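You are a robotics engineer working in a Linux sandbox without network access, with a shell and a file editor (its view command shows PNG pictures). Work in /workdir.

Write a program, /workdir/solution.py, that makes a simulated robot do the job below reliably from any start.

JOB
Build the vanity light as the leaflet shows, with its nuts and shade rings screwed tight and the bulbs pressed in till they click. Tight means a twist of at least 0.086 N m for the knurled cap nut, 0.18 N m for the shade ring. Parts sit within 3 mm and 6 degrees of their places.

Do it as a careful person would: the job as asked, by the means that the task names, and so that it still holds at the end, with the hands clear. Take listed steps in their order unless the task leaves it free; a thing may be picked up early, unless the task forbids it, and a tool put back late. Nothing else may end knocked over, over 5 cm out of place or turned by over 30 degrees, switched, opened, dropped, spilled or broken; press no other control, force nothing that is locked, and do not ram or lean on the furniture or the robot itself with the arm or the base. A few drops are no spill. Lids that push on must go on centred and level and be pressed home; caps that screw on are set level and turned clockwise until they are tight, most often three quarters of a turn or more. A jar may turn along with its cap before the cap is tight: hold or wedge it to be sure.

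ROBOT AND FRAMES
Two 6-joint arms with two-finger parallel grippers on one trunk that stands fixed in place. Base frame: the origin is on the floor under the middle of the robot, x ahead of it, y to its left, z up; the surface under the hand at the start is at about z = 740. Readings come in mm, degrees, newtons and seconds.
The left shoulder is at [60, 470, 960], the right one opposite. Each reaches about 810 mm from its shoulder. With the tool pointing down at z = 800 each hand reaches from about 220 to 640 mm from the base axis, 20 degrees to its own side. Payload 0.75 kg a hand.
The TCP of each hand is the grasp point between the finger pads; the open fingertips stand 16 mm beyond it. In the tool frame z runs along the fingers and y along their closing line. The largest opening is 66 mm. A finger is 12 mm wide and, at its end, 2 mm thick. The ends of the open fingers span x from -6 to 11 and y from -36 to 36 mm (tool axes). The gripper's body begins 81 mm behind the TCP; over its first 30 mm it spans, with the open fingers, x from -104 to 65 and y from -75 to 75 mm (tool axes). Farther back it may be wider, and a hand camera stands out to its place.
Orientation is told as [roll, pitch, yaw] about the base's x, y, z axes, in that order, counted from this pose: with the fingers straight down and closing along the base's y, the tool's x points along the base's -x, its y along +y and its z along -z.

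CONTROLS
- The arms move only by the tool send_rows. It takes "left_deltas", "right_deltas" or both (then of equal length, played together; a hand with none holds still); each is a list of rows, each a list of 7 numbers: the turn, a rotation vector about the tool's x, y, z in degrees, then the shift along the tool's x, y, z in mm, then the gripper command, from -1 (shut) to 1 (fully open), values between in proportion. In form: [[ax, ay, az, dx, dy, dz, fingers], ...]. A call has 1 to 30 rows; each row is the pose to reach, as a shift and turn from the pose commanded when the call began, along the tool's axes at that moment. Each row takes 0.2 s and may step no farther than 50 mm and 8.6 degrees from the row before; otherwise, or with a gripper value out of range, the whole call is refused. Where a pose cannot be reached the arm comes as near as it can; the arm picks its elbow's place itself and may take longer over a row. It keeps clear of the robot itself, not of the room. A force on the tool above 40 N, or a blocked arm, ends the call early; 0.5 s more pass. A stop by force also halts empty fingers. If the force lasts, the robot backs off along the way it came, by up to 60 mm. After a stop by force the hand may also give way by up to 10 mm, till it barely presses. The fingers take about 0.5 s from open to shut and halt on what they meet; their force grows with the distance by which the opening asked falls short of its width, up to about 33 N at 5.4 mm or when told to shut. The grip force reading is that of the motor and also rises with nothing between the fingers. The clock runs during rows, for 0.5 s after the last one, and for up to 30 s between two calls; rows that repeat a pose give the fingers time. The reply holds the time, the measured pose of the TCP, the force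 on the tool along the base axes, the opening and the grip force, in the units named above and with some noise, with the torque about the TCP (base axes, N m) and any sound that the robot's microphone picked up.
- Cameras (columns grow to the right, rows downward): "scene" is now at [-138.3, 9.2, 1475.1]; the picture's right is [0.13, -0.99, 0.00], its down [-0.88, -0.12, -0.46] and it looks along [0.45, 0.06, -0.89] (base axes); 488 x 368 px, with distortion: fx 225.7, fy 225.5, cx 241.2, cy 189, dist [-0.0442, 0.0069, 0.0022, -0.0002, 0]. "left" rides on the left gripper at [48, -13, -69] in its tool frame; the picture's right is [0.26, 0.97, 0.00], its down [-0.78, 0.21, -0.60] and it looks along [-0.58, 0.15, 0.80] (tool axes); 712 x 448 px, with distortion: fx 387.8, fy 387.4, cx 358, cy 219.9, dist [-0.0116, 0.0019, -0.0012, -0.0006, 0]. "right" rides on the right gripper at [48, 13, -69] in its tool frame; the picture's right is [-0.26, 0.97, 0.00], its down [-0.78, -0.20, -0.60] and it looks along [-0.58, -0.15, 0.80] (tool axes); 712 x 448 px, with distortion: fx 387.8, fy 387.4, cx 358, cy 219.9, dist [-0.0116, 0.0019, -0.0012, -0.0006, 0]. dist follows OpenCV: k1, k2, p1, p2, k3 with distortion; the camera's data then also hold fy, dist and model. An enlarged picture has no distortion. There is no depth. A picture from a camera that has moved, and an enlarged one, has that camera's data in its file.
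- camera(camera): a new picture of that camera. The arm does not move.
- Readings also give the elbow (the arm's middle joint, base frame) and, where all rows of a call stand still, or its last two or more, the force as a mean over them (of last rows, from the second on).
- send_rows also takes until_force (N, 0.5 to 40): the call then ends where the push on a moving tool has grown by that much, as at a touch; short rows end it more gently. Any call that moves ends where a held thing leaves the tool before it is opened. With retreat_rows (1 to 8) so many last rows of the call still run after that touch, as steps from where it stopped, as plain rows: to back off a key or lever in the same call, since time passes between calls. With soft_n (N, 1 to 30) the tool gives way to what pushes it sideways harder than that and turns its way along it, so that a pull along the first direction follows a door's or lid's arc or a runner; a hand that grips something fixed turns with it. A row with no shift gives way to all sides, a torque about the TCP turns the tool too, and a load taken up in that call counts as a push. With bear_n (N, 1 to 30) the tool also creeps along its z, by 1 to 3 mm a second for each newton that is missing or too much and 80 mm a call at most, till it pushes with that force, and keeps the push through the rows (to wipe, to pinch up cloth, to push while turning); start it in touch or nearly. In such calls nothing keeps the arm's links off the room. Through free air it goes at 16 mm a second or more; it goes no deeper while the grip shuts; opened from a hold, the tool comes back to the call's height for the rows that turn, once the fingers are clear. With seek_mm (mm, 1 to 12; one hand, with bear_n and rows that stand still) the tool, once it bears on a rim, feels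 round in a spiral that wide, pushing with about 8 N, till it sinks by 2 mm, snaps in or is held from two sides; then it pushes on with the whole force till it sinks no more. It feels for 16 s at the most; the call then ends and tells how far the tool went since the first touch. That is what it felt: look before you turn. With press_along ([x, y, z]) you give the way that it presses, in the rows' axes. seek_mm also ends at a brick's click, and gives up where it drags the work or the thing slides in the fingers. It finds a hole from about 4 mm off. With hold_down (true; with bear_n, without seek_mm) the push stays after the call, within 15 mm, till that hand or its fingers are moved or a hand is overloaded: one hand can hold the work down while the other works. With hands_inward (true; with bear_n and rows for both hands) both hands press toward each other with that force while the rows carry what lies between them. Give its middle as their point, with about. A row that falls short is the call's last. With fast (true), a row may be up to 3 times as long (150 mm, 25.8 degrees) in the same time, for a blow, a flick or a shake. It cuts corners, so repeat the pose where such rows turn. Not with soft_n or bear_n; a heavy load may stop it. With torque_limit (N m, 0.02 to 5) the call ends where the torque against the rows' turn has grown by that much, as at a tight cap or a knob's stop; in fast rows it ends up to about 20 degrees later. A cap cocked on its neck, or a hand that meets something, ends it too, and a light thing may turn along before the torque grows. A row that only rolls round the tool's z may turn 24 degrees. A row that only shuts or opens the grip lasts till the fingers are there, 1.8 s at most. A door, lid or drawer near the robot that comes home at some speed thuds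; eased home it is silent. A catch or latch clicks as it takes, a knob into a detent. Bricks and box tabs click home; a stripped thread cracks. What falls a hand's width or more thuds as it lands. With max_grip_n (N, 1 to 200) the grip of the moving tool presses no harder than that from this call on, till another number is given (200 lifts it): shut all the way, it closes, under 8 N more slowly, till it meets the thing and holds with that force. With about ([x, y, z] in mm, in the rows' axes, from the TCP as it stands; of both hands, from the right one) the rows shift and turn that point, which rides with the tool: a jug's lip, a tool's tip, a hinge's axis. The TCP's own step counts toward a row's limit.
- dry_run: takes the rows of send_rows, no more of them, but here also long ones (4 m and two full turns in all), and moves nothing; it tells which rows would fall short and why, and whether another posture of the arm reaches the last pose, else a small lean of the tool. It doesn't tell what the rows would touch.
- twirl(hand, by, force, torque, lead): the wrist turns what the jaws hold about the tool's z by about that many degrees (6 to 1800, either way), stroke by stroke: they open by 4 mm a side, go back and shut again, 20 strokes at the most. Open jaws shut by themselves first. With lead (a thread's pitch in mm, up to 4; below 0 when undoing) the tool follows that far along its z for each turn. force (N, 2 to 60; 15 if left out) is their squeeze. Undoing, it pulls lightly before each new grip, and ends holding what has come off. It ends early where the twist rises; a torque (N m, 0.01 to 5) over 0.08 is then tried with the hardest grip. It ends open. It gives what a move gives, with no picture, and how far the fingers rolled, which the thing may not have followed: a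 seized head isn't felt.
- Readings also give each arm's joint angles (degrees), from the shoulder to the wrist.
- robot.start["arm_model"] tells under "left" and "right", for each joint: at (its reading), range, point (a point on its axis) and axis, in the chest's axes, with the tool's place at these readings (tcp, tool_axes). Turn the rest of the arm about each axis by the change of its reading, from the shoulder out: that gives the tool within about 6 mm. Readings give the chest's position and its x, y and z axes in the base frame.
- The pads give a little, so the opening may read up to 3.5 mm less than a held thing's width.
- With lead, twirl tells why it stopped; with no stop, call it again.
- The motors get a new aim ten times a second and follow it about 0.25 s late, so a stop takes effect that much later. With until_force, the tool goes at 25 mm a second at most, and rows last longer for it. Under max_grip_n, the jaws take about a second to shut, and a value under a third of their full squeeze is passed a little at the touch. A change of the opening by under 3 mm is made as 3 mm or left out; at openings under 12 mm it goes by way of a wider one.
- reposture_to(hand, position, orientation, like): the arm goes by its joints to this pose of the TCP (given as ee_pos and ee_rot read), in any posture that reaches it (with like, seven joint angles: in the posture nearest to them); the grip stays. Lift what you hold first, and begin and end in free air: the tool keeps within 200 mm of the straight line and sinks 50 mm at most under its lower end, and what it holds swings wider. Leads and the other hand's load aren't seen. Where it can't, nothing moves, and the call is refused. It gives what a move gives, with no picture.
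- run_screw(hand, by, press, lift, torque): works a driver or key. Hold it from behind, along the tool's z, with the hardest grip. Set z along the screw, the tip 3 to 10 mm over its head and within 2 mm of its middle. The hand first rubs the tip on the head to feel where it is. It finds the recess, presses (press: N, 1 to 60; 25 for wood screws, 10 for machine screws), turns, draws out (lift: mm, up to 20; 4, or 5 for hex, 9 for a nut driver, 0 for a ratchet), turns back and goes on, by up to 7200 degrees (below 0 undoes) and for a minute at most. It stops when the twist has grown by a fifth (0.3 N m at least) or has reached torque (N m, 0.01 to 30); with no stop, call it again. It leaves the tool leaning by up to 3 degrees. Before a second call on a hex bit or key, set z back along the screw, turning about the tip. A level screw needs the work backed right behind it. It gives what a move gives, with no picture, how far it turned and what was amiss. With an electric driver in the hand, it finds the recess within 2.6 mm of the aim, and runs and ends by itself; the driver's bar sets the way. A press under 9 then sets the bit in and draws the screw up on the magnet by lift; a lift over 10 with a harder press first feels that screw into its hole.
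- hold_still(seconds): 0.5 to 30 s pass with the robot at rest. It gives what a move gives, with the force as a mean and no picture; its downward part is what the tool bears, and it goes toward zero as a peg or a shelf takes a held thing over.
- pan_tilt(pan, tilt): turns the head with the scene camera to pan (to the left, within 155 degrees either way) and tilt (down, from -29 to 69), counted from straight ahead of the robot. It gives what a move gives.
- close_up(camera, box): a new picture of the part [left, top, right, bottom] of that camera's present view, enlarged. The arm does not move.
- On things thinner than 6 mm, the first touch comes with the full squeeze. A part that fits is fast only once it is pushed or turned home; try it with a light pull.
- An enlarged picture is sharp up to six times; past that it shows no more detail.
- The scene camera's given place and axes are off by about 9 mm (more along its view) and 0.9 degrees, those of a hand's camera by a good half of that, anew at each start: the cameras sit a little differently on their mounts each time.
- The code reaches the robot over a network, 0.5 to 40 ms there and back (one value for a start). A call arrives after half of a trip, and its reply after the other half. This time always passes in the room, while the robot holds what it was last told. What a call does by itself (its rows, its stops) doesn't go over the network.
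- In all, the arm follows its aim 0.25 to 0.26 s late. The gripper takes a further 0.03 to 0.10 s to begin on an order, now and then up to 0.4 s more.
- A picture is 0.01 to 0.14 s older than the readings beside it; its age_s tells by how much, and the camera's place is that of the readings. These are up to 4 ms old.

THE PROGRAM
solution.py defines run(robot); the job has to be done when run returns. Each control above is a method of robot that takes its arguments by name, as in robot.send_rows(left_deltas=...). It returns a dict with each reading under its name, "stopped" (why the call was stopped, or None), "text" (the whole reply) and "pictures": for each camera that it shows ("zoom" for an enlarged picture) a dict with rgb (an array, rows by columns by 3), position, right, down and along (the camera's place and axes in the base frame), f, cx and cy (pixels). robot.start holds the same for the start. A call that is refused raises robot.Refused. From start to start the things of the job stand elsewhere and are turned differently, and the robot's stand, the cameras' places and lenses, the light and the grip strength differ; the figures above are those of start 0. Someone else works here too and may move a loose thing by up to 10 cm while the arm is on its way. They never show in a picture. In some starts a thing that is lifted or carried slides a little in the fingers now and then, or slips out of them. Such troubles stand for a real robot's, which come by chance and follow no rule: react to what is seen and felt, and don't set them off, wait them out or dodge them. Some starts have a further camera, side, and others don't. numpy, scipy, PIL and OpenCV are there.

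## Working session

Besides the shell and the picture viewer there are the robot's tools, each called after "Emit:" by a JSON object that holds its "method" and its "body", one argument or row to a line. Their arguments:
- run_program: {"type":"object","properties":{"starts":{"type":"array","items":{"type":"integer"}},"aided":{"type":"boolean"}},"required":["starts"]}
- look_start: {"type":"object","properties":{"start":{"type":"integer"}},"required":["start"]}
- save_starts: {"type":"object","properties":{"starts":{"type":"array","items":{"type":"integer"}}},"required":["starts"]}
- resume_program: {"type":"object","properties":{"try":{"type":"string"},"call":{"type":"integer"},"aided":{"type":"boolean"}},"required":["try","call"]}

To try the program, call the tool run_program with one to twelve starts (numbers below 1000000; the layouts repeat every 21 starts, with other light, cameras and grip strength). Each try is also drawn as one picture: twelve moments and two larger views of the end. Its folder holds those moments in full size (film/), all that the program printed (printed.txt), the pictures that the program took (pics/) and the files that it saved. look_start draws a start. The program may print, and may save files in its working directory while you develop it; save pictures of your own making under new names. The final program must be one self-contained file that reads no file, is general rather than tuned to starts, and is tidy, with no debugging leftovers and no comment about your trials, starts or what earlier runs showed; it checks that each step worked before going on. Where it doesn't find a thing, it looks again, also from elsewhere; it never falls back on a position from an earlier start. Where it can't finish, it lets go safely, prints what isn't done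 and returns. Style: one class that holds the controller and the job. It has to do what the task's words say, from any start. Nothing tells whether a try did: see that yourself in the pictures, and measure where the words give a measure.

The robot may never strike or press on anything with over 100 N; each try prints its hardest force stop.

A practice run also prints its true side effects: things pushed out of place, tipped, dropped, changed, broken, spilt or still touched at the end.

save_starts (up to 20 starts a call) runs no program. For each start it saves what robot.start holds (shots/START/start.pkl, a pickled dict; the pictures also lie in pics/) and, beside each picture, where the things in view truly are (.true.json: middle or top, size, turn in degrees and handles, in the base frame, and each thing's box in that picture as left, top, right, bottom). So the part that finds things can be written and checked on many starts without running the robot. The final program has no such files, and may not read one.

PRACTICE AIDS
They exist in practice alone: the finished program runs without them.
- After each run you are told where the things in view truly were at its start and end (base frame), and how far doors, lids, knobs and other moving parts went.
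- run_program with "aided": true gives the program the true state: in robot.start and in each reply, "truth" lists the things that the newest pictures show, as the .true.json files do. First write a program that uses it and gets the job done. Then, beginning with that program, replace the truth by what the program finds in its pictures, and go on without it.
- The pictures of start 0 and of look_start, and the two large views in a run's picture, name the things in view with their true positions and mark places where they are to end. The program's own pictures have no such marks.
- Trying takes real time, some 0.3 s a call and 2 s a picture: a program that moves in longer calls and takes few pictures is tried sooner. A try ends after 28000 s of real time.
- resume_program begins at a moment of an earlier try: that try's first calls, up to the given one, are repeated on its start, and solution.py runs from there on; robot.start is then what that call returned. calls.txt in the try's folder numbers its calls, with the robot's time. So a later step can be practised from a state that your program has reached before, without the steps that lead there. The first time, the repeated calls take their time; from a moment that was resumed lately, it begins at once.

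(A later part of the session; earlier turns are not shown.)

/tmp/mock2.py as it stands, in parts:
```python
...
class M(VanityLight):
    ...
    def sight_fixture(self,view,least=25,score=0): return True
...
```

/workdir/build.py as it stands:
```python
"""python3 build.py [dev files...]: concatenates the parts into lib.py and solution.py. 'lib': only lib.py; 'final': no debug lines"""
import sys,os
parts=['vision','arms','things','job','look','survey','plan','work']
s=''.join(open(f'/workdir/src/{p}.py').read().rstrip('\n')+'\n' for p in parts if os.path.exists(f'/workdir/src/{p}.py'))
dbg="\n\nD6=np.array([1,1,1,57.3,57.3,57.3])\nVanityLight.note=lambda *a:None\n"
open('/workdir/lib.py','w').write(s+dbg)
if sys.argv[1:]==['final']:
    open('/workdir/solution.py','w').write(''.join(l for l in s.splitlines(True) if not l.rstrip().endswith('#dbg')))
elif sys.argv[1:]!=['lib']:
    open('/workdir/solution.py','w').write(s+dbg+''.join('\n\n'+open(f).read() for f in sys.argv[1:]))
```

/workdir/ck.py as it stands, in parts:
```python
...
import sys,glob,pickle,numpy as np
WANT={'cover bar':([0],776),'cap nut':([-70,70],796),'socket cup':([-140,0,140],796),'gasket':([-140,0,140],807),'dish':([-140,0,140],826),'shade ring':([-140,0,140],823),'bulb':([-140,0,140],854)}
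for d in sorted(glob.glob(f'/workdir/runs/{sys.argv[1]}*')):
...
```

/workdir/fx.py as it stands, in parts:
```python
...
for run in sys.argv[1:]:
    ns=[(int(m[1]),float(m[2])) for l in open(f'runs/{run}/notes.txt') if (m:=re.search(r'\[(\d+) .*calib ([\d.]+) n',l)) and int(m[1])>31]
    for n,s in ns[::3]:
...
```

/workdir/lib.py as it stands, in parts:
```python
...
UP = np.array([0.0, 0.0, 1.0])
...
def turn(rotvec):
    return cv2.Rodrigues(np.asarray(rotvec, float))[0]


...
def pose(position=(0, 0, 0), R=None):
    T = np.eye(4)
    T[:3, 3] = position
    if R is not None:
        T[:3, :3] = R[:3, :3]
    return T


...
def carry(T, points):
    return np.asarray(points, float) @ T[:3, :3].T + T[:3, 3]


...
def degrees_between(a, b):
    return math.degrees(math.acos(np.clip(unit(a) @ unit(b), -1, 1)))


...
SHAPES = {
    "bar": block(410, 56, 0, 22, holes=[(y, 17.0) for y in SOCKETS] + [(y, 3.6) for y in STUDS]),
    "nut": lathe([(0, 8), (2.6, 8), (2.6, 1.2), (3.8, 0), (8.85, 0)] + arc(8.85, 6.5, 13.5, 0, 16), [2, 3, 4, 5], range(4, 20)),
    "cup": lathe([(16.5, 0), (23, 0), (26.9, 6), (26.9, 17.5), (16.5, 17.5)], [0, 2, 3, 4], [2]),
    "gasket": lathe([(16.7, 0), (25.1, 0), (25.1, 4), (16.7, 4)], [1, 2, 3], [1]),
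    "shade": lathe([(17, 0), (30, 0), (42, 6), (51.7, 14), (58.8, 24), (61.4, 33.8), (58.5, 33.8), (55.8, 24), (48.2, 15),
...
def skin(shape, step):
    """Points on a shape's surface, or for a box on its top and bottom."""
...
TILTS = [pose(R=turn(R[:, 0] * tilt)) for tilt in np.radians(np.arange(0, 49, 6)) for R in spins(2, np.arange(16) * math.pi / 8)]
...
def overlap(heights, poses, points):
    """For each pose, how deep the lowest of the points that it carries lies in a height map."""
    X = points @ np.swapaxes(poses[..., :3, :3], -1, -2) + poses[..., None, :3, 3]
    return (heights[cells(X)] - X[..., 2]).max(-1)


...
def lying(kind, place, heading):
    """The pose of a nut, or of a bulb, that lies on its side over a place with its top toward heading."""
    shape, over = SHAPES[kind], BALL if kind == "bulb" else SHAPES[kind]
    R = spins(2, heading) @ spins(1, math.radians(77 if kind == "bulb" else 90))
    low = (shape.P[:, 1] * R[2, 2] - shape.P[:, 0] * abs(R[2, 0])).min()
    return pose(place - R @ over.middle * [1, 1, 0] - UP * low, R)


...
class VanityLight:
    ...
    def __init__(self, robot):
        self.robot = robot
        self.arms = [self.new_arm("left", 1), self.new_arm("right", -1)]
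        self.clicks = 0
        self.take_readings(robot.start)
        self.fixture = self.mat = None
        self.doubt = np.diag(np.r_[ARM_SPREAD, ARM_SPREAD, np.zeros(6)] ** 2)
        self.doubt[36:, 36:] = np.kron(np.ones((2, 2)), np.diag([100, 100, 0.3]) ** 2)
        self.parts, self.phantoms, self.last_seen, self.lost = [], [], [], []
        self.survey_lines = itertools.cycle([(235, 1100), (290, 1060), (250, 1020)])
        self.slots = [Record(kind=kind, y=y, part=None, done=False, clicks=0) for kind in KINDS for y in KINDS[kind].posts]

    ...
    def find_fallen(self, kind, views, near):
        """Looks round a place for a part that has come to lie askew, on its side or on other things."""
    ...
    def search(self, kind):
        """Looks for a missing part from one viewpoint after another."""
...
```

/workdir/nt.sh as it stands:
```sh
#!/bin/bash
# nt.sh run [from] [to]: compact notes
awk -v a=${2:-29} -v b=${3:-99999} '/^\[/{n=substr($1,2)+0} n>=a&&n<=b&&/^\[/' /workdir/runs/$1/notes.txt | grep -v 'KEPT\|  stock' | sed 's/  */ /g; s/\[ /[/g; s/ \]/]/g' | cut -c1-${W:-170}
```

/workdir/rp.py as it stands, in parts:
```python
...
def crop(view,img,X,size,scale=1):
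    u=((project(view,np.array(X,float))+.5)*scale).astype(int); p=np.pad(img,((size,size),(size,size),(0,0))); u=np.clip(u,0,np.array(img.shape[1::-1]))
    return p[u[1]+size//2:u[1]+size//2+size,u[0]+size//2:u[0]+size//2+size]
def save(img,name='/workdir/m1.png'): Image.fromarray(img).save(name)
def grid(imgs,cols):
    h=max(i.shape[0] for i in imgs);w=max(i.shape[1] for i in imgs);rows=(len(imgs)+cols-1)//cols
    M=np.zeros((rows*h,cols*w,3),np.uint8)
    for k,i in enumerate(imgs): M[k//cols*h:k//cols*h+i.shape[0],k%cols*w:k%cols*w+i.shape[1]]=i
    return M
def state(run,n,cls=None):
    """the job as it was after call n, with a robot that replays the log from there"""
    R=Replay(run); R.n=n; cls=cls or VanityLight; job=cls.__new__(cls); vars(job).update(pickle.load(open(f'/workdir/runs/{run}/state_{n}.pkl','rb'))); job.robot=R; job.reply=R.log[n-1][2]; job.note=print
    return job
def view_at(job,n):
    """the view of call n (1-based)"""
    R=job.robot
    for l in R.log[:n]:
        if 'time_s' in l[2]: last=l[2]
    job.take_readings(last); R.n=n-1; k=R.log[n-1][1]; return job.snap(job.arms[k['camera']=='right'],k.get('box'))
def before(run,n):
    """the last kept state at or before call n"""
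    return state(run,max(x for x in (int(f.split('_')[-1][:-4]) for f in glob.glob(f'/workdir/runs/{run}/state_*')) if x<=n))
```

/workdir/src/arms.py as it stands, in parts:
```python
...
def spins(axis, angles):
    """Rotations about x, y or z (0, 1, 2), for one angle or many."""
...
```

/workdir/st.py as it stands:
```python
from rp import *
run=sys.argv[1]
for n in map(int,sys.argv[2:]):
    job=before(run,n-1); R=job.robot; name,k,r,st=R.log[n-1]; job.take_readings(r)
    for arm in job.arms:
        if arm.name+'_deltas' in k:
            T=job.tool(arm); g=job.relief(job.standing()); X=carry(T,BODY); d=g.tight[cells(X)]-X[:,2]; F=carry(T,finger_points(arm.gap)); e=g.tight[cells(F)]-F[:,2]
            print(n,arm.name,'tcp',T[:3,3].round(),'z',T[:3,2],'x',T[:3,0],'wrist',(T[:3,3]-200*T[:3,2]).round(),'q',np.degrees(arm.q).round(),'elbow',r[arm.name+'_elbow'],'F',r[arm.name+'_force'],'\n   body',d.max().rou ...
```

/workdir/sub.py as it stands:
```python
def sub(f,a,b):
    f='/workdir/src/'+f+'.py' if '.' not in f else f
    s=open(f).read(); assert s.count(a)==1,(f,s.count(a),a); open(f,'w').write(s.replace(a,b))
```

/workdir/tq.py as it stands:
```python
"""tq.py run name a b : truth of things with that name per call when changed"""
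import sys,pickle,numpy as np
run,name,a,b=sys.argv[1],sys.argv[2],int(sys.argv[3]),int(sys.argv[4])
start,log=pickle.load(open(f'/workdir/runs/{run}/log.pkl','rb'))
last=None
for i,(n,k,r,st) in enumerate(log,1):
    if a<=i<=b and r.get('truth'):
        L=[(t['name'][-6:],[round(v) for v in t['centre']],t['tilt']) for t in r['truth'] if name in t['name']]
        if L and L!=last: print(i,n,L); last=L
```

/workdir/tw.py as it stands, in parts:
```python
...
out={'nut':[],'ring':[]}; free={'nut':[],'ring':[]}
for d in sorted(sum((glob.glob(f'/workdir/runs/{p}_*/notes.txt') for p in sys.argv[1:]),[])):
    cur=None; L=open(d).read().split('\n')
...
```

```bash
cd /workdir && grep -B3 "slipped out\|slid in" runs/0{19,24,27,28}_*/notes.txt | grep "FORGET\|TRUE\|slid in" | sed 's/runs\///; s/\/notes.txt//; s/  */ /g' | cut -c1-130
```

```text
019_start22-[269 395.9] FORGET gasket [581.36 268.25 769.21]
019_start22-[269 395.9] TRUE [575.0, 274.0, 761.0] tilt 8 est-true [ 6.4 -5.8 10.2]
019_start22-[282 411.0] FORGET gasket [582.87 348.29 770.35]
019_start22-[282 411.0] TRUE [572.0, 355.0, 759.0] tilt 0 est-true [10.9 -6.7 13.3]
019_start22-[307 440.2] FORGET gasket [583.49 348.14 773.62]
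019_start22-[307 440.2] TRUE [573.0, 355.0, 759.0] tilt 0 est-true [10.4 -6.9 16.6]
019_start22-[317 452.3] FORGET gasket [582.27 347.01 777.29]
019_start22-[317 452.3] TRUE [573.0, 355.0, 759.0] tilt 0 est-true [ 9.3 -8. 20.3]
019_start24-[280 424.4] FORGET gasket [617.89 309.69 770.52]
019_start24-[280 424.4] TRUE [608.0, 288.0, 760.0] tilt 21 est-true [ 9.9 21.7 12.5]
019_start24-[317 471.6] FORGET gasket [618.67 227.33 775.87]
019_start24-[317 471.6] TRUE [628.0, 224.0, 762.0] tilt 13 est-true [-9.3 3.3 15.9]
019_start24-[401 583.2] FORGET gasket [622.51 225.49 775.84]
019_start24-[401 583.2] TRUE [632.0, 207.0, 760.0] tilt 22 est-true [-9.1 18.4 17.8]
019_start31-[308 450.2] FORGET gasket [578.06 374.37 771.94]
019_start31-[308 450.2] TRUE [574.0, 376.0, 759.0] tilt 0 est-true [ 4. -1.6 14.9]
019_start31-[376 532.9] FORGET gasket [578.32 290.4 778.75]
019_start31-[376 532.9] TRUE [578.0, 318.0, 760.0] tilt 21 est-true [ 0.3 -27.6 20.8]
024_start63-[241 364.9] FORGET cup [ 422.59 -137.79 775.95]
024_start63-[241 364.9] TRUE [421.0, -141.0, 758.0] tilt 0 est-true [ 1.5 3.1 26.7]
024_start69-[458 606.4] FORGET shade [512.93 21.27 865.21]
024_start69-[458 606.4] TRUE [490.0, 201.0, 826.0] tilt 0 est-true [ 23.2 -179.2 56.1]
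024_start72-[338 463.4] FORGET gasket [626.57 242.99 787.59]
024_start72-[338 463.4] TRUE [631.0, 243.0, 795.0] tilt 88 est-true [-4.4 0. -5.4]
024_start72-[418 553.7] FORGET shade [483.05 328.37 894.66]
024_start72-[418 553.7] TRUE [493.0, 199.0, 826.0] tilt 0 est-true [-10.3 128.5 85.5]
024_start74-[348 481.3] FORGET gasket [573.63 552.15 813.85]
024_start74-[348 481.3] TRUE [599.0, 558.0, 802.0] tilt 25 est-true [-25. -6.5 13.7]
027_start105-[381 527.1] FORGET gasket [431.55 156.52 858.45]
027_start105-[381 527.1] TRUE [427.0, 153.0, 824.0] tilt 44 est-true [ 3.9 2.5 36. ]
027_start112-[292 419.8] FORGET gasket [580.76 90.68 819.7 ]
027_start112-[292 419.8] TRUE [576.0, 89.0, 761.0] tilt 21 est-true [ 4.6 1.7 60.7]
027_start115-[211 321.7] FORGET cup [ 368.32 -115.35 877.57]
027_start115-[211 321.7] TRUE [344.0, -135.0, 758.0] tilt 0 est-true [ 25. 20. 128.3]
027_start115-[476 644.9] FORGET ring [636.08 171.94 778.93]
027_start115-[476 644.9] TRUE [635.0, 177.0, 756.0] tilt 17 est-true [ 4.1 -5.1 32.3]
028_start132-[394 564.8] FORGET ring [600.5 254.78 808.76]
028_start132-[394 564.8] TRUE [673.0, 71.0, 759.0] tilt 0 est-true [-74.1 181.7 59.2]
028_start136-[235 349.1] FORGET cup [377.11 42.81 828.38]
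028_start136-[235 349.1] TRUE [440.0, 111.0, 796.0] tilt 0 est-true [-62.9 -68.2 41.1]
```

```bash
cd /workdir && cat d2.py; sed -n 1,400p src/vision.py | grep -n "^def \|^class " 
```

```text
class Dev(Dev):
    drops={'nut':1,'cup':3,'shade':3,'ring':1,'bulb':1}
    def finish(self,slot):
        if slot.kind in THREADS: slot.done=True
        else: super().finish(slot)
    def advance(self,kind):
        if kind=='gasket':
            for s in self.slots: s.done=s.done or s.kind=='gasket'
            return
        super().advance(kind)
    def insert(self,arm,slot,spun):
        if not hasattr(self,'rng'): self.rng=np.random.default_rng(int(self.robot.start['left_ee_pos'][0]*10)); self.dropped=[]
        key=(slot.kind,sum(s.done for s in self.slots if s.kind==slot.kind))
        if key in self.dropped or key[1]>=self.drops.get(slot.kind,0): return super().insert(arm,slot,spun)
        self.dropped.append(key); held=arm.held; g=self.relief(self.standing())
        for _ in range(30):
            P=self.fixture@pose([self.rng.uniform(-75,45),slot.y+self.rng.uniform(-90,90),0],spun)
            P=shifted(P,UP*max(overlap(g.wide,P,skin(SHAPES[slot.kind],8))+self.rng.uniform(25,50),60)); T=P@inverse(held.T)
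            if self.effort(arm,np.array([[T]]),66,g)[0]<25: break
        else: return super().insert(arm,slot,spun)
        self.fly(arm,T); self.note('DROP',slot.kind,(inverse(self.fixture)@P)[:3,3]); self.grip(arm,held.grip.opening,free=False)
    def search(self,kind):
        near=next((p for k,p in self.last_seen[::-1] if k==kind),None)
        try: super().search(kind)
        except Hitch as h:
            if 'not found' in str(h): next(s for s in self.slots if s.kind==kind and not s.part and not s.done).part=self.add_part(kind,pose([300,-700,0])); s=next(s for s in self.slots if s.part is self.parts[-1]); s.done=True; s.part.slot=s; s.part.T=pose([0,0,-200])
            raise
        finally:
            self.note('FOUND',kind,self.missing(kind),carry(self.parts[-1].T,SHAPES[kind].middle),'askew',self.parts[-1].askew,'slot',bool(self.parts[-1].slot),'TRUTH',[(t['centre'],t['tilt']) for t in self.robot.__dict__.get('truth',[]) if NAMES[kind] in t['name'] and near is not None and np.linalg.norm((np.array(t['centre'])-near)[:2])<220])
17:def unit(v):
22:def turn(rotvec):
26:def rotvec(R):
30:def pose(position=(0, 0, 0), R=None):
38:def inverse(T):
42:def carry(T, points):
46:def shifted(T, by):
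50:def swing(a, b):
60:def degrees_between(a, b):
64:def difference(A, B):
69:def moved(T, step):
74:def lever(arm):
81:def too_long(rows):
91:def lathe(profile, rims, walls, balls=()):
102:def block(length, width, low, high, holes=(), feet=True):
116:def hull(corners, lines=()):
125:def blank(shape):
130:def circle(radius, step):
135:def outline(shape, eye, step):
171:def hides(shape, points, eye):
201:def smoothed(rgb):
205:def view_of(picture):
215:def pixels(view, X):
226:def project(view, X):
230:def on_level(view, uv, z):
238:def sample(image, uv):
246:def edges_of(view, solids, screens=(), spacing=5.0):
270:def edge_strength(view, edges, reach):
278:def edge_peaks(view, edges, reach):
287:def normal_rows(view, edges, origin):
295:def fit_body(views, solids, T, spread, screens=(), reaches=(10, 6, 3, 2), prior=None, trust=None):
327:def blur_of(fit):
332:def spread_of(shift, degrees):
336:def edge_maps(image, slack):
350:def direction_bins(normals):
354:def best_places(score, count, apart, least=0.0):
366:def view_maps(view):
373:def unexplained(view, solids):
382:def scored_shifts(view, edges, radius, count):
```

```bash
cd /workdir && for d in runs/025_*; do echo $d; grep "DROP\|FOUND\|HITCH" $d/notes.txt | awk '/DROP (ring|bulb|shade)/{p=1} p' | sed 's/  */ /g' | cut -c1-190 | head -24; done
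```

```text
runs/025_start84
[309 422.0] DROP shade [-50.74 -1.37 113.43]
[311 424.4] HITCH the shade slipped out of the fingers
[317 430.5] FOUND shade 0 [379.31 140.59 789.49] askew True slot False TRUTH [([379.0, 139.0, 789.0], 42)]
[340 464.2] DROP shade [ 25.28 -190.2 121.71]
[342 466.7] HITCH the shade slipped out of the fingers
[348 471.9] FOUND shade 0 [467.03 -79.07 790.33] askew True slot False TRUTH [([444.0, 149.0, 822.0], 1), ([361.0, 138.0, 774.0], 14), ([466.0, -81.0, 788.0], 40)]
[376 510.9] HITCH the shade slipped out of the fingers
[384 517.5] FOUND shade 0 [537.97 158.84 817.39] askew True slot False TRUTH [([442.0, 150.0, 822.0], 0), ([317.0, 354.0, 766.0], 0)]
[386 525.8] HITCH the shade is not where it was
[398 542.2] FOUND shade 0 [315.91 355.43 768.06] askew False slot False TRUTH [([442.0, 150.0, 822.0], 0), ([443.0, 10.0, 822.0], 0)]
[418 566.4] DROP ring [-60.66 -28.12 119.8 ]
[420 568.9] HITCH the ring slipped out of the fingers
[422 570.2] FOUND ring 0 [346.68 108.9 760.97] askew False slot False TRUTH [([346.0, 107.0, 759.0], 180), ([329.0, 63.0, 759.0], 0)]
[475 634.4] DROP bulb [-41.36 -67.21 125.77]
[477 636.8] HITCH the bulb slipped out of the fingers
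[481 640.6] FOUND bulb 0 [351.58 252.35 768.03] askew False slot False TRUTH []
[500 664.1] HITCH the hand did not get to its place
[532 716.8] HITCH the bulb did not go onto its post
runs/025_start85
[233 313.7] DROP shade [ -34.35 -146.49 123.84]
[235 316.2] HITCH the shade slipped out of the fingers
[241 321.8] FOUND shade 0 [383.18 -7.36 790.87] askew True slot False TRUTH [([381.0, 2.0, 789.0], 41)]
[264 355.1] DROP shade [-42.84 86.36 142.83]
[266 357.3] HITCH the shade slipped out of the fingers
[272 362.6] FOUND shade 0 [374.67 269.11 782.99] askew True slot False TRUTH [([443.0, 151.0, 822.0], 0), ([369.0, 277.0, 781.0], 29)]
[295 395.1] DROP shade [ 24.1 -113.03 131.56]
[297 397.3] HITCH the shade slipped out of the fingers
[304 405.6] FOUND shade 0 [543.14 118.8 849.5 ] askew True slot False TRUTH [([443.0, 151.0, 822.0], 0), ([502.0, 57.0, 785.0], 36)]
[306 412.5] HITCH the shade is not where it was
[312 417.9] FOUND shade 0 [506.01 48.17 785.57] askew True slot False TRUTH [([443.0, 151.0, 822.0], 0), ([444.0, 290.0, 822.0], 0), ([502.0, 57.0, 785.0], 36)]
[319 430.5] HITCH the shade lies otherwise in the fingers
[336 448.8] DROP ring [ 39. 39.26 128.01]
[338 452.1] HITCH the ring slipped out of the fingers
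[342 455.2] FOUND ring 0 [530.35 218.3 759.48] askew False slot False TRUTH [([330.0, 79.0, 759.0], 0), ([524.0, 228.0, 759.0], 180)]
[389 516.1] DROP bulb [ 0.35 -149.69 133.55]
[391 518.6] HITCH the bulb slipped out of the fingers
[427 597.0] FOUND bulb 0 [ 0. 0. -162.95] askew False slot True TRUTH [([443.0, 37.0, 859.0], 114)]
[427 597.0] HITCH a bulb was not found
[469 656.1] HITCH the bulb did not go onto its post
runs/025_start88
[273 369.8] DROP shade [ 38.28 -87.41 121.53]
[275 372.7] HITCH the shade slipped out of the fingers
[281 378.0] FOUND shade 0 [506.62 76. 786.19] askew True slot False TRUTH [([505.0, 76.0, 784.0], 35)]
[301 410.8] DROP shade [ -57.34 -187.65 108.27]
[303 413.3] HITCH the shade slipped out of the fingers
[309 418.7] FOUND shade 0 [376.64 -45.47 786.42] askew True slot False TRUTH [([443.0, 151.0, 822.0], 0), ([514.0, 72.0, 780.0], 26), ([375.0, -43.0, 782.0], 32)]
[330 450.7] HITCH the shade is out of reach
[336 458.7] DROP shade [ 6.32 175.56 126.38]
[338 461.1] HITCH the shade slipped out of the fingers
[344 466.2] FOUND shade 0 [439.3 409.97 776.27] askew True slot False TRUTH [([443.0, 149.0, 822.0], 0), ([437.0, 411.0, 774.0], 13)]
[365 494.6] DROP ring [-55.79 0.78 142.82]
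[367 497.0] HITCH the ring slipped out of the fingers
[404 548.8] FOUND ring 0 [ 0. 0. -190.2] askew False slot True TRUTH [([409.0, 150.0, 833.0], 66), ([330.0, 187.0, 759.0], 0)]
[404 548.8] HITCH a ring was not found
[443 605.9] HITCH a move was cut short: stopped in row 11 (left hand): the force on the tool passed its limit at 40 N (the readings are from after the stop); the commanded pose is now the me
[444 607.1] HITCH a move was cut short: stopped in row 2 (left hand): the force on the tool passed its limit at 46 N (the readings are from after the stop); the commanded pose is now the mea
[445 608.4] HITCH a move was cut short: stopped in row 2 (left hand): the force on the tool passed its limit at 42 N (the readings are from after the stop); the commanded pose is now the mea
[446 609.8] HITCH a move was cut short: stopped in row 2 (left hand): the force on the tool passed its limit at 44 N (the readings are from after the stop); the commanded pose is now the mea
[447 611.2] HITCH a move was cut short: stopped in row 2 (left hand): the force on the tool passed its limit at 44 N (the readings are from after the stop); the commanded pose is now the mea
[448 612.5] HITCH a move was cut short: stopped in row 2 (left hand): the force on the tool passed its limit at 42 N (the readings are from after the stop); the commanded pose is now the mea
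[449 614.0] HITCH a move was cut short: stopped in row 2 (left hand): the force on the tool passed its limit at 40 N (the readings are from after the stop); the commanded pose is now the mea
[450 615.4] HITCH a move was cut short: stopped in row 2 (left hand): the force on the tool passed its limit at 40 N (the readings are from after the stop); the commanded pose is now the mea
[451 616.9] HITCH a move was cut short: stopped in row 2 (left hand): the force on the tool passed its limit at 40 N (the readings are from after the stop); the commanded pose is now the mea
[452 618.3] HITCH a move was cut short: stopped in row 2 (left hand): the force on the tool passed its limit at 40 N (the readings are from after the stop); the commanded pose is now the mea
runs/025_start89
runs/025_start91
runs/025_start94
[234 303.1] DROP shade [ -45.2 -107.72 114.41]
[236 305.6] HITCH the shade slipped out of the fingers
[242 311.4] FOUND shade 0 [382.73 135.64 785.55] askew True slot False TRUTH [([379.0, 136.0, 784.0], 34)]
[264 342.2] DROP shade [ 39.45 24.54 121.38]
[266 344.6] HITCH the shade slipped out of the fingers
[299 385.0] FOUND shade 0 [ 0. 0. -183.1] askew False slot True TRUTH [([443.0, 110.0, 804.0], 0), ([497.0, 281.0, 793.0], 48)]
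[299 385.0] HITCH a shade was not found
[306 397.4] HITCH the shade lies otherwise in the fingers
[318 414.0] DROP shade [ 25.37 229.4 85.89]
[320 416.4] HITCH the shade slipped out of the fingers
[326 421.4] FOUND shade 0 [469.68 484.83 787.37] askew True slot False TRUTH [([497.0, 281.0, 793.0], 48), ([465.0, 488.0, 785.0], 35)]
[345 448.7] DROP ring [-28.07 -62.87 120.09]
[347 451.1] HITCH the ring slipped out of the fingers
[353 456.7] FOUND ring 0 [300.05 23.48 773.16] askew True slot False TRUTH [([572.0, 109.0, 759.0], 0), ([633.0, 174.0, 757.0], 19)]
[391 513.3] HITCH the fingers missed the ring
[393 516.2] HITCH the ring is not where it was
[430 571.3] FOUND ring 0 [ 0. 0. -190.2] askew False slot True TRUTH []
[430 571.3] HITCH a ring was not found
[436 582.5] DROP bulb [ 8.58 90.15 135.26]
[438 585.0] HITCH the bulb slipped out of the fingers
[444 591.9] FOUND bulb 0 [460.15 345.16 848.47] askew True slot False TRUTH []
[470 641.5] HITCH a move was cut short: out of reach
[471 642.4] HITCH a move was cut short: out of reach
[472 643.1] HITCH a move was cut short: out of reach
```

```bash
cd /workdir && W=150 ./nt.sh 025_start88 436 446 | grep -v 'TRUE\|seat\|STOPPED'; python3 st.py 025_start88 443 444 445 2>&1 | cut -c1-200 | tail -8; W=150 ./nt.sh 025_start94 444 474 | grep -v 'TRUE\|seat\|STOPPED\|settle' | head -30
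```

```text
[436 595.3] load 0.70 n333 [-0.38 -0.21 -0.1 0.42 -1.08 -0.01] at [2.85 -0.21 24.05] gap 43.4
[436 595.3] calib 0.52 n346 chi 8 [0.26 -0.39 0.38 -0.12 0.2 0.58] fixture [0.15 -0.09 0.07]
[437 597.0] settle [0.04 -1.63 1.07 -0.01 0.1 0.14]
[438 597.7] settle [-0.22 -0.09 2.09 0.31 0.09 -0.07]
[439 598.6] lower to 74.0: 72.9 [-0.71 139.92] [1.9, -0.1, 5.0]
[440 599.5] lower to 70.0: 73.0 [-0.51 139.82] [-3.3, 2.8, 11.1]
[442 603.0] PICK bulb left cost 4.8 grip 3 [361.81 689.09 750.83] lean 47 d 523 q456 [-27. 95. -27.] to -140.0
[443 605.9] HITCH a move was cut short: stopped in row 11 (left hand): the force on the tool passed its limit at 40 N (the readings are from after the
[443 605.9] PICK bulb left cost 4.8 grip 3 [361.81 689.09 750.83] lean 47 d 523 q456 [-27. 95. -27.] to -140.0
[444 607.1] HITCH a move was cut short: stopped in row 2 (left hand): the force on the tool passed its limit at 46 N (the readings are from after the 
[444 607.1] PICK bulb left cost 4.8 grip 3 [361.81 689.09 750.83] lean 47 d 523 q456 [-27. 95. -27.] to -140.0
[445 608.4] HITCH a move was cut short: stopped in row 2 (left hand): the force on the tool passed its limit at 42 N (the readings are from after the 
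[445 608.4] PICK bulb left cost 4.8 grip 3 [361.81 689.09 750.83] lean 47 d 523 q456 [-27. 95. -27.] to -140.0
[446 609.8] HITCH a move was cut short: stopped in row 2 (left hand): the force on the tool passed its limit at 44 N (the readings are from after the 
[446 609.8] PICK bulb left cost 4.8 grip 3 [361.81 689.09 750.83] lean 47 d 523 q456 [-27. 95. -27.] to -140.0
443 left tcp [408. 739. 845.] z [-0.07 -0.62 -0.78] x [-0.15 -0.77  0.62] wrist [ 422.  862. 1002.] q [ 48.  47.  67. -23. 100. -28.] elbow [233.9, 662.0, 1122.2] F [-4.3, -4.1, -0.5] 
   body 444.0 [-104.   25.  -98.] [406. 883. 856.] fingers -49.0 [376. 734. 831.] 
444 left tcp [414. 738. 845.] z [-0.06 -0.63 -0.77] x [-0.13 -0.76  0.63] wrist [ 426.  864. 1000.] q [ 48.  48.  65. -25. 101. -30.] elbow [235.9, 663.9, 1116.7] F [1.2, -0.4, -1.6] 
   body 445.0 [-104.   25.  -98.] [408. 883. 855.] fingers -54.0 [382. 733. 832.] 
445 left tcp [415. 738. 844.] z [-0.05 -0.64 -0.77] x [-0.13 -0.76  0.64] wrist [425. 865. 998.] q [ 48.  48.  65. -25. 100. -30.] elbow [236.0, 664.9, 1116.8] F [0.2, -2.0, -0.3] 
   body 448.0 [-104.   25.  -98.] [409. 883. 852.] fingers -55.0 [383. 733. 830.] 
[444 591.9] calib 0.49 n764 chi 2 [0.37 0.13 -1.12 -0.28 0.02 -0.12] fixture [0.03 0.03 -0.01]
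[444 591.9] fallen bulb [460.15 345.16 848.47] 0.65 0.71 new 0.65 tilt 27
[444 591.9] FOUND bulb 0 [460.15 345.16 848.47] askew True slot False TRUTH []
[444 591.9] PICK bulb left cost 0.7 grip 1 [447.46 356.54 815.58] lean 18 d 492 q456 [8. 83. 3.] to 0.0
[446 617.0] calib 0.54 n300 chi 4 [-0.59 -0.41 0.37 0.12 -0.26 -0.33] fixture [-0.05 0.02 -0.01]
[446 617.0] part 0.62 0.73 n95 [0.37 0.17 -0.65] axis [0.35 -0.32 0.88] z 814.9
[448 619.9] gap 43.2 high -1.2
[449 621.2] DELIVER bulb cost 0.2 0.0 lean 10 d 427 q456 [-1. 51. -2.]
[451 622.9] load 0.79 n156 [-0.1 -0.33 1.4 0.54 0.15 -0.11] at [10.71 -0.22 58.58] gap 43.2
[451 622.9] calib 0.47 n322 chi 2 [-0.13 0.36 0.34 0.21 0.31 0.2] fixture [0.07 0.04 -0.01]
[456 627.2] lower to 74.0: 74.3 [-0.07 -0.58] [1.5, -0.6, 3.5]
[457 628.1] lower to 70.0: 70.5 [0.22 -0.73] [1.1, -0.4, 2.3]
[461 631.8] calib 0.45 n221 chi 1 [0.04 0.22 0.69 -0.04 0.02 0.05] fixture [0. 0.1 0.01]
[461 631.8] POST bulb 0.0 left lean 0 d 475 q456 [-1. 71. -0.]
[463 634.0] press 4 [0.69 0.11 -1.32 -0.17 -0.45 0.12] [0.5, -1.5, 7.8]
[464 634.9] press 8 [1.98 -0.61 -1.37 -0.41 -0.89 0.01] [1.9, -1.6, 11.8]
[465 635.8] press 12 [3.46 -2.01 -2.21 -0.88 -1.31 0.01] [3.0, -3.9, 16.3]
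[466 636.8] > send_rows heard: snap
[466 636.8] press 16 [3.46 -2.21 -2.6 -0.93 -1.4 -0.09] [2.1, -0.7, 22.8]
[469 639.2] PICK bulb left cost 8.3 grip 5 [307.29 532.13 759.5] lean 45 d 149 q456 [99. 48. 12.] to 140.0
[470 641.5] > send_rows left hand out of reach, approached as far as the arm can: row 8 (row 8: the arm would meet the robot's body; short by 31.0 mm 
[470 641.5] HITCH a move was cut short: out of reach
[470 641.5] PICK bulb left cost 8.3 grip 5 [307.29 532.13 759.5] lean 45 d 149 q456 [99. 48. 12.] to 140.0
[471 642.4] > send_rows left hand out of reach, approached as far as the arm can: row 1 (row 1: the arm would meet the robot's body; short by 27.0 mm 
[471 642.4] HITCH a move was cut short: out of reach
[471 642.4] PICK bulb left cost 8.3 grip 5 [307.29 532.13 759.5] lean 45 d 149 q456 [99. 48. 12.] to 140.0
[472 643.1] > send_rows left hand out of reach, approached as far as the arm can: row 1 (row 1: the arm would meet the robot's body; short by 26.0 mm 
[472 643.1] HITCH a move was cut short: out of reach
[472 643.1] PICK bulb left cost 8.3 grip 5 [307.29 532.13 759.5] lean 45 d 149 q456 [99. 48. 12.] to 140.0
[473 644.0] > send_rows left hand out of reach, approached as far as the arm can: row 1 (row 1: the arm would meet the robot's body; short by 26.0 mm 
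```

```bash
cd /workdir && rm -f m1.png && python3 - <<'E'
from rp import *
imgs=[]
for run,ns,X in(('025_start85',range(392,400),[443,37,859]),('025_start88',range(368,376),[409,150,833])):
    job=before(run,ns[0])
    for n in ns:
        if job.robot.log[n-1][0]=='camera':
            v=view_at(job,n); imgs.append(crop(v,v.rgb,X,260)); print(run,n)
save(grid(imgs,3))
E
```

```text
025_start85 394
025_start85 396
025_start85 398
025_start88 369
025_start88 371
025_start88 373
025_start88 375
```

View /workdir/m1.png

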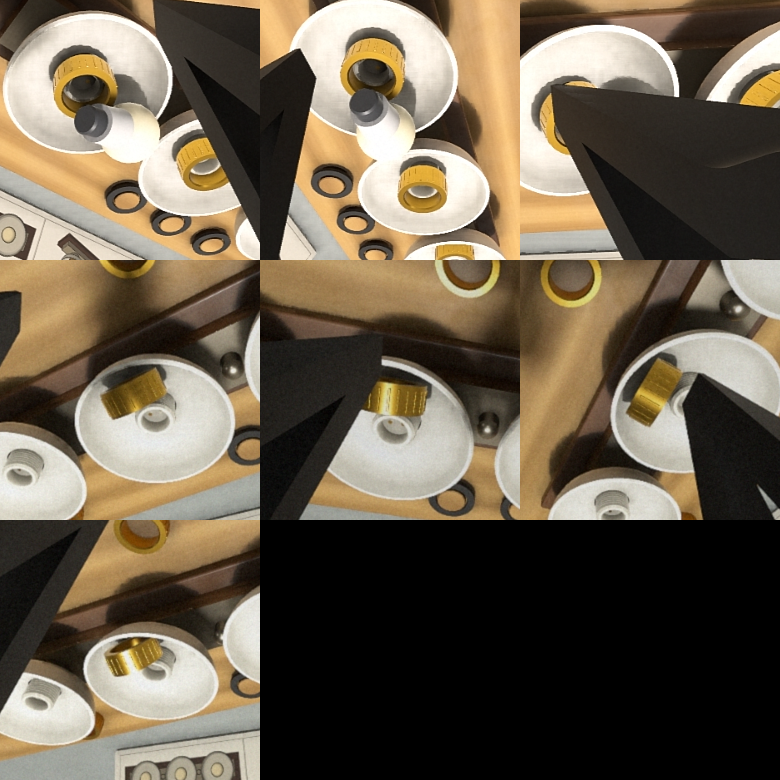

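```bash
cd /workdir && sed -n 244,394p src/vision.py; ls *.py | tr '\n' ' '
```

```text
def edges_of(view, solids, screens=(), spacing=5.0):
    """The visible edge points of solids, a list of (shape, pose), with their pixels and normals there.
    Points that fall together in the picture count once."""
    eye, found = view.T[:3, 3], []
    for shape, T in solids:
        own = carry(inverse(T), eye)
        distance = max(np.linalg.norm(own - shape.middle) - 0.5 * min(shape.size, 100), 40)
        X, along, out = outline(shape, own, spacing * distance / view.f[0])
        found.append((carry(T, X), along @ T[:3, :3].T, out @ T[:3, :3].T))
    X, along, out = (np.concatenate(v) for v in zip(*found))
    owner = np.repeat(np.arange(len(found)), [len(points) for points, _, _ in found])
    C = carry(inverse(view.T), X)
    uv = pixels(view, C)
    keep = (C[:, 2] > 20) & (uv > 4).all(1) & (uv < view.size - 5).all(1)
    for shape, T in list(solids) + list(screens):
        back = inverse(T)
        keep[keep] = ~hides(shape, carry(back, (X + 0.4 * out)[keep]), carry(back, eye))
    keep = np.flatnonzero(keep)
    keep = keep[np.unique(uv[keep] // (spacing / 2) @ [1, 1e4], return_index=True)[1]]
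    X, uv = X[keep], uv[keep]
    tangent = unit(project(view, X + 0.1 * along[keep]) - uv)
    return Record(X=X, uv=uv, normal=np.c_[-tangent[:, 1], tangent[:, 0]], tangent=tangent, owner=owner[keep])


def edge_strength(view, edges, reach):
    """The picture's contrast across each edge point, at each whole pixel up to reach to both sides."""
    steps = np.arange(-reach - 1, reach + 2)[None, :, None]
    line = edges.uv[:, None] + steps * edges.normal[:, None]
    colour = sum(sample(view.image, line + k * edges.tangent[:, None]) for k in (-1.5, 0, 1.5)) / 3
    return np.sqrt((((colour[:, 2:] - colour[:, :-2]) / 2) ** 2).mean(-1))


def edge_peaks(view, edges, reach):
    """For each edge point, the offsets (pixels) of the picture's edges near it and their worth (0 to 1)."""
    s = edge_strength(view, edges, reach + 1)
    left, mid, right = s[:, :-2], s[:, 1:-1], s[:, 2:]
    offset = np.arange(-reach, reach + 1) + np.clip((right - left) / (2 * np.maximum(2 * mid - left - right, 1e-9)), -0.5, 0.5)
    worth = mid ** 2 / (mid ** 2 + 0.025 ** 2) * ((mid >= left) & (mid > right) & (mid > 0.008))
    return offset, worth


def normal_rows(view, edges, origin):
    """How each edge point moves across its edge (pixels) as its body shifts, or turns about origin."""
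    C = carry(inverse(view.T), edges.X)
    n = edges.normal * view.f
    g = np.c_[n, -(n * C[:, :2]).sum(1) / C[:, 2]] / C[:, 2:] @ view.T[:3, :3].T
    return np.c_[g, np.cross(edges.X - origin, g)]


def fit_body(views, solids, T, spread, screens=(), reaches=(10, 6, 3, 2), prior=None, trust=None):
    """Moves a body (solids posed in its frame, now at T) till its edges lie on those of the pictures.
    spread is the 6 x 6 covariance of the prior pose, in the terms of difference(). trust weighs the solids."""
    prior = T if prior is None else prior
    trust = np.ones(len(solids)) if trust is None else trust
    stiffness = np.linalg.inv(spread)
    result = Record(T=T, score=0.0, count=0, information=np.zeros((6, 6)))
    for reach in reaches:
        found = []
        for view in views:
            edges = edges_of(view, [(s, T @ P) for s, P in solids], list(screens) + getattr(view, "screens", []))
            if len(edges.X):
                found.append((normal_rows(view, edges, T[:3, 3]), *edge_peaks(view, edges, reach + 2), trust[edges.owner]))
        if sum(len(rows) for rows, *_ in found) < 8:
            return Record(T=T, score=0.0, count=0, information=np.zeros((6, 6)))
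        J, offset, worth, trusted = (np.concatenate(v) for v in zip(*found))
        known, step = difference(T, prior), np.zeros(6)
        for width in np.geomspace(reach * 0.6, max(reach * 0.25, 0.7), 5):
            miss = offset - (J @ step)[:, None]
            vote = worth * np.exp(-0.5 * (miss / width) ** 2)
            total = vote.sum(1)
            target = (vote * offset).sum(1) / np.maximum(total, 1e-9)
            weight = trusted * total / (total + 0.15) * np.minimum(total + 0.2, 1) / (2.0 * max(width, 1))
            information = J.T @ (J * weight[:, None])
            step = np.linalg.solve(information + stiffness, J.T @ (weight * target) - stiffness @ known)
        T = moved(T, step)
        miss = offset - (J @ step)[:, None]
        score = np.average((worth * np.exp(-0.5 * miss ** 2)).max(1), weights=trusted)
        result = Record(T=T, score=float(score), count=len(J), information=information)
    return result


def blur_of(fit):
    """The covariance of a fitted pose."""
    return 2 * np.linalg.inv(fit.information + 1e-6 * np.eye(6))


def spread_of(shift, degrees):
    return np.diag(np.r_[np.broadcast_to(shift, 3), np.radians(np.broadcast_to(degrees, 3))] ** 2)


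def edge_maps(image, slack):
    """For each of eight directions, how clearly an edge with that normal passes within slack pixels."""
    gx, gy = (cv2.Sobel(image, cv2.CV_32F, i, 1 - i, ksize=3, scale=1 / 8) for i in (1, 0))
    xx, xy, yy = ((a * b).mean(-1) for a, b in ((gx, gx), (gx, gy), (gy, gy)))
    total, maps = xx + yy + 1e-9, []
    disc = cv2.getStructuringElement(cv2.MORPH_ELLIPSE, (2 * slack + 1,) * 2)
    for a in np.arange(8) * math.pi / 8:
        c, s = np.float32(math.cos(a)), np.float32(math.sin(a))
        across = c * c * xx + 2 * c * s * xy + s * s * yy
        clear = across / (across + np.float32(0.03 ** 2)) * (across / total) ** 4
        maps.append(cv2.GaussianBlur(cv2.dilate(clear, disc), (0, 0), 0.5 + 0.5 * slack))
    return np.array(maps)


def direction_bins(normals):
    return np.round(np.arctan2(normals[:, 1], normals[:, 0]) / (math.pi / 8)).astype(int) % 8


def best_places(score, count, apart, least=0.0):
    """The (row, column) of the highest peaks of a score map."""
    score, found = score.copy(), []
    for _ in range(count):
        row, column = np.unravel_index(np.argmax(score), score.shape)
        if score[row, column] <= least:
            break
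        found.append((row, column))
        score[max(row - apart, 0):row + apart + 1, max(column - apart, 0):column + apart + 1] = -1
    return found


def view_maps(view):
    """The edge maps of a view, at half its size."""
    if not hasattr(view, "maps"):
        view.maps = edge_maps(cv2.resize(view.image, None, fx=0.5, fy=0.5, interpolation=cv2.INTER_AREA), 1)
    return view.maps


def unexplained(view, solids):
    """A copy of a view whose edge maps lack the edges of these solids."""
    maps, edges = view_maps(view), edges_of(view, solids, view.screens, 2)
    known, (u, v) = np.zeros(maps.shape, np.uint8), (edges.uv / 2).astype(int).T
    known[(direction_bins(edges.normal) + [[-1], [0], [1]]) % 8, v, u] = 1
    known = [cv2.dilate(layer, np.ones((7, 7), np.uint8)) for layer in known]
    return Record(**{**vars(view), "maps": np.where(known, np.minimum(maps, 0.25), maps)})


def scored_shifts(view, edges, radius, count):
    """The shifts in the picture, up to radius pixels, under which the edge points fit it best, with their scores."""
    r = int(radius / 2) + 1
    corners = np.round(edges.uv / 2 - 0.25).astype(int) - r
    low, high = corners.min(0), corners.max(0) + 2 * r + 1
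    maps = view_maps(view)[:, max(low[1], 0):high[1], max(low[0], 0):high[0]]
    before = np.maximum(-low, 0)
    maps = np.pad(maps, [(0, 0), *zip(before[::-1], (high - low - before)[::-1] - maps.shape[1:])], constant_values=0.25)
    score = np.zeros((2 * r + 1,) * 2, np.float32)
    for k, (u, v) in zip(direction_bins(edges.normal), corners - low):
        score += maps[k, v:v + 2 * r + 1, u:u + 2 * r + 1]
    return [(score[row, column] / len(edges.uv), 2.0 * np.array([column - r, row - r]))
            for row, column in best_places(score, count, 4)]
an1.py an10.py an11.py an12.py an13.py an14.py an15.py an15b.py an16.py an17.py an18.py an19.py an2.py an20.py an21.py an22.py an23.py an24.py an25.py an26.py an3.py an30.py an31.py an32.py an33.py an4.py an40.py an41.py an42.py an5.py an50.py an51.py an6.py an60.py an61.py an7.py an70.py an71.py an8.py an9.py build.py ck.py cl.py d1.py d2.py dev.py e1.py e9.py ed1.py ed2.py ed3.py ed4.py ed5.py ed6.py ed7.py ed8.py exp1.py exp2.py exp3.py exp4.py exp5.py exp6.py exp7.py exp8.py far.py fx.py g1.py g2.py g3.py g5.py g6.py g7.py g8.py gp.py gs.py harness.py kin.py lf.py lf2.py lg.py lib.py mock.py models.py mont.py n1.py n2.py n3.py n4.py p1.py pl1.py pl2.py pr1.py pr2.py pr3.py rp.py solution.py sr.py st.py sub.py sv.py sv2.py sv3.py sv4.py sv5.py sv6.py sv7.py t1.py t2.py t3.py t9.py tq.py tr.py truths.py tw.py v1.py v2.py v3.py v4.py v5.py v6.py v7.py 
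```

```bash
cd /workdir && python3 - <<'E'
from sub import sub
sub('things','''    """The ways in which a part may lie over places of a height map: as low as a tilt lets it, or on its side."""
    shape, headings = SHAPES[kind], {"nut": 12, "ring": 6, "bulb": 12}.get(kind, 0)
    sides = [pose(R=lying(kind, UP, heading)) for heading in np.arange(headings) * math.pi / 6]
    turns, points, poses = np.array(sides + TILTS) @ pose(-shape.middle), skin(shape, shape.size / 6), []
    for place in places:
        lifts = overlap(heights, pose(place) @ turns, points)
        ways = list(range(headings)) + [headings + np.argmin(lifts[headings:])]
''','''    """The ways in which a part may lie over places of a height map: as low as a tilt lets it, or toppled."""
    shape, toppled = SHAPES[kind], tilted(TOPPLES.get(kind, ()), 12)
    turns = np.array(toppled + tilted(range(0, 49, 6), 16)) @ pose(-shape.middle)
    points, poses = skin(shape, shape.size / 6), []
    for place in places:
        lifts = overlap(heights, pose(place) @ turns, points)
        ways = [*range(len(toppled)), len(toppled) + np.argmin(lifts[len(toppled):])]
''')
sub('things','''def fallen(kind''','''def tilted(tilts, count):
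    """Turns by each of these tilts (degrees), toward that many sides."""
    return [pose(R=turn(R[:, 0] * math.radians(tilt))) for tilt in tilts for R in spins(2, np.arange(count) * 2 * math.pi / count)]


def fallen(kind''')
sub('things','''TILTS = [pose(R=turn(R[:, 0] * tilt)) for tilt in np.radians(np.arange(0, 49, 6)) for R in spins(2, np.arange(16) * math.pi / 8)]
''','''TOPPLES = {"nut": (90,), "ring": (35, 60, 85), "bulb": (50, 77, 105, 130)}
''')
E
python3 build.py lib; cat > ff.py <<'E'
"""ff.py runs: find_fallen on the first three search views after each drop (kinds by env K)"""
from rp import *
import re
NAMES={'bar':'cover bar','nut':'cap nut','cup':'socket cup','gasket':'gasket','shade':'dish','ring':'shade ring','bulb':'bulb'}
for run in sys.argv[1:]:
    notes=open(f'runs/{run}/notes.txt').read()
    for m in re.finditer(r'\[(\d+) \S+\] HITCH the (\w+) slipped',notes):
        n,kind=int(m[1]),m[2]
        if kind not in os.environ.get('K','ring bulb') or (os.environ.get('N') and n!=int(os.environ['N'])): continue
        job=state(run,n); L=[]; job.note=lambda *a:L.append(a); job.phantoms=getattr(job,'phantoms',[])
        for a in job.arms: a.blocked=[]
        near=job.last_seen[-1][1] if isinstance(getattr(job,'last_seen',None),list) else np.array(eval(re.sub(r'(?<=[\d.])\s+',',',re.findall(r'SEARCH \w+ (\[.*?\])',notes[m.start():])[0])))
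        found=re.search(r'\[(\d+) \S+\] FOUND.*',notes[m.start():]); end=int(found[1])
        ns=[k for k in range(n+1,end+1) if job.robot.log[k-1][0]=='camera'][:3]
        if len(ns)<3: continue
        views=[view_at(job,k) for k in ns]
        for v in views: job.sight_fixture(v,least=100)
        t=time.time(); part=job.find_fallen(kind,views,near)
        print(run,n,kind,'->',None if part is None else (carry(part.T,SHAPES[kind].middle).round(),round(degrees_between(part.T[:3,2],UP))),'%.0fs'%(time.time()-t),found[0].split('TRUTH')[1][:90])
        if '-v' in os.environ.get('V',''):
            for l in L:
                if 'fallen' in l[0]: print(*l)
E
V=-v python3 ff.py 025_start85 025_start88 025_start94 2>&1 | cut -c1-200
```

```text
025_start85 391 bulb -> (array([446.,  27., 861.]), 114) 120s  [([443.0, 37.0, 859.0], 114)]
  fallen bulb [446.24  27.48 861.28] 0.69 0.70 new 0.61 tilt 114
025_start88 367 ring -> (array([409., 153., 839.]), 63) 83s  [([409.0, 150.0, 833.0], 66), ([330.0, 187.0, 759.0], 0)]
  fallen ring [409.5  153.44 838.86] 0.62 0.84 new 0.64 tilt 63
025_start94 347 ring -> None 56s  [([572.0, 109.0, 759.0], 0), ([633.0, 174.0, 757.0], 19)]
  fallen ring [299.93  93.74 773.26] 0.32 0.44 new 0.55 tilt 88
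  fallen ring [299.83 106.8  775.27] 0.31 0.44 new 0.52 tilt 89
  fallen ring [300.09  41.79 772.3 ] 0.27 0.56 new 0.61 tilt 89
  fallen ring [301.63 163.53 770.59] 0.26 0.46 new 0.60 tilt 85
  fallen ring [302.64 232.84 773.07] 0.24 0.51 new 0.57 tilt 85
  fallen ring [379.92 171.09 847.5 ] 0.21 0.39 new 0.53 tilt 64
  fallen ring [301.79 170.84 772.11] 0.20 0.51 new 0.59 tilt 84
  fallen ring [301.92 140.33 774.  ] 0.17 0.48 new 0.59 tilt 84
025_start94 438 bulb -> (array([460., 345., 849.]), 27) 115s  []
  fallen bulb [460.06 345.13 848.6 ] 0.64 0.73 new 0.65 tilt 27
```

```bash
cd /workdir && python3 tq.py 025_start84 'ring' 420 480 | cut -c1-150 | awk 'NR%4==1' | tail -8; python3 tq.py 025_start85 'ring' 340 395 | cut -c1-150 | awk 'NR%4==1' | tail -8;  W=150 ./nt.sh 025_start84 420 470 | grep 'PICK\|lower\|HITCH'
```

```text
420 hold_still [('e ring', [346, 107, 759], 180), ('e ring', [329, 63, 759], 0)]
430 send_rows [('e ring', [346, 107, 759], 180), ('e ring', [443, 150, 839], 0)]
435 send_rows [('e ring', [346, 107, 759], 180), ('e ring', [443, 150, 830], 0)]
446 send_rows [('e ring', [444, 288, 840], 180), ('e ring', [443, 150, 830], 0)]
450 send_rows [('e ring', [443, 290, 819], 180), ('e ring', [443, 150, 830], 0)]
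340 camera [('e ring', [330, 79, 759], 0), ('e ring', [524, 228, 759], 180)]
348 send_rows [('e ring', [443, 150, 865], 2), ('e ring', [524, 228, 759], 180), ('e ring', [573, -55, 759], 0)]
357 camera [('e ring', [443, 150, 830], 0), ('e ring', [524, 228, 759], 180), ('e ring', [573, -55, 759], 0)]
363 send_rows [('e ring', [443, 150, 830], 0), ('e ring', [524, 228, 759], 180), ('e ring', [443, 10, 841], 0)]
375 send_rows [('e ring', [443, 150, 830], 0), ('e ring', [447, 289, 868], 179), ('e ring', [443, 10, 830], 0)]
379 send_rows [('e ring', [443, 150, 830], 0), ('e ring', [445, 290, 840], 180), ('e ring', [443, 10, 830], 0)]
[420 568.9] HITCH the ring slipped out of the fingers
[422 570.2] PICK ring left cost 0.2 grip 0 [330.51 67.85 749.] lean 0 d 485 q456 [-4. 54. 25.] to 0.0
[434 583.8] lower to 74.0: 73.8 [-0.48 -0.29] [2.1, 0.5, 6.1]
[435 584.7] lower to 70.0: 72.9 [-0.55 0.13] [0.0, 0.8, 15.1]
[437 587.0] PICK ring left cost 0.4 grip 0 [346.73 108.86 751.17] lean 0 d 460 q456 [-4. 50. -51.] to 140.0
[448 599.0] lower to 74.0: 72.9 [-0.03 139.26] [-1.6, 0.6, 3.6]
[449 599.9] lower to 70.0: 69.7 [0.43 139.65] [0.2, -1.0, 3.5]
[451 602.0] PICK ring right cost 7.9 grip 8 [616.08 -69.53 747.48] lean 35 d 563 q456 [7. 31. -11.] to -140.0
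[465 618.1] lower to 74.0: 72.9 [-1.62 -139.56] [-3.1, -5.2, 1.8]
[466 619.0] lower to 70.0: 71.7 [-0.89 -139.73] [-7.8, -7.5, 5.3]
[468 622.1] PICK bulb left cost 5.8 grip 4 [322.61 715.87 749.05] lean 41 d 398 q456 [42. 59. 9.] to -140.0
```

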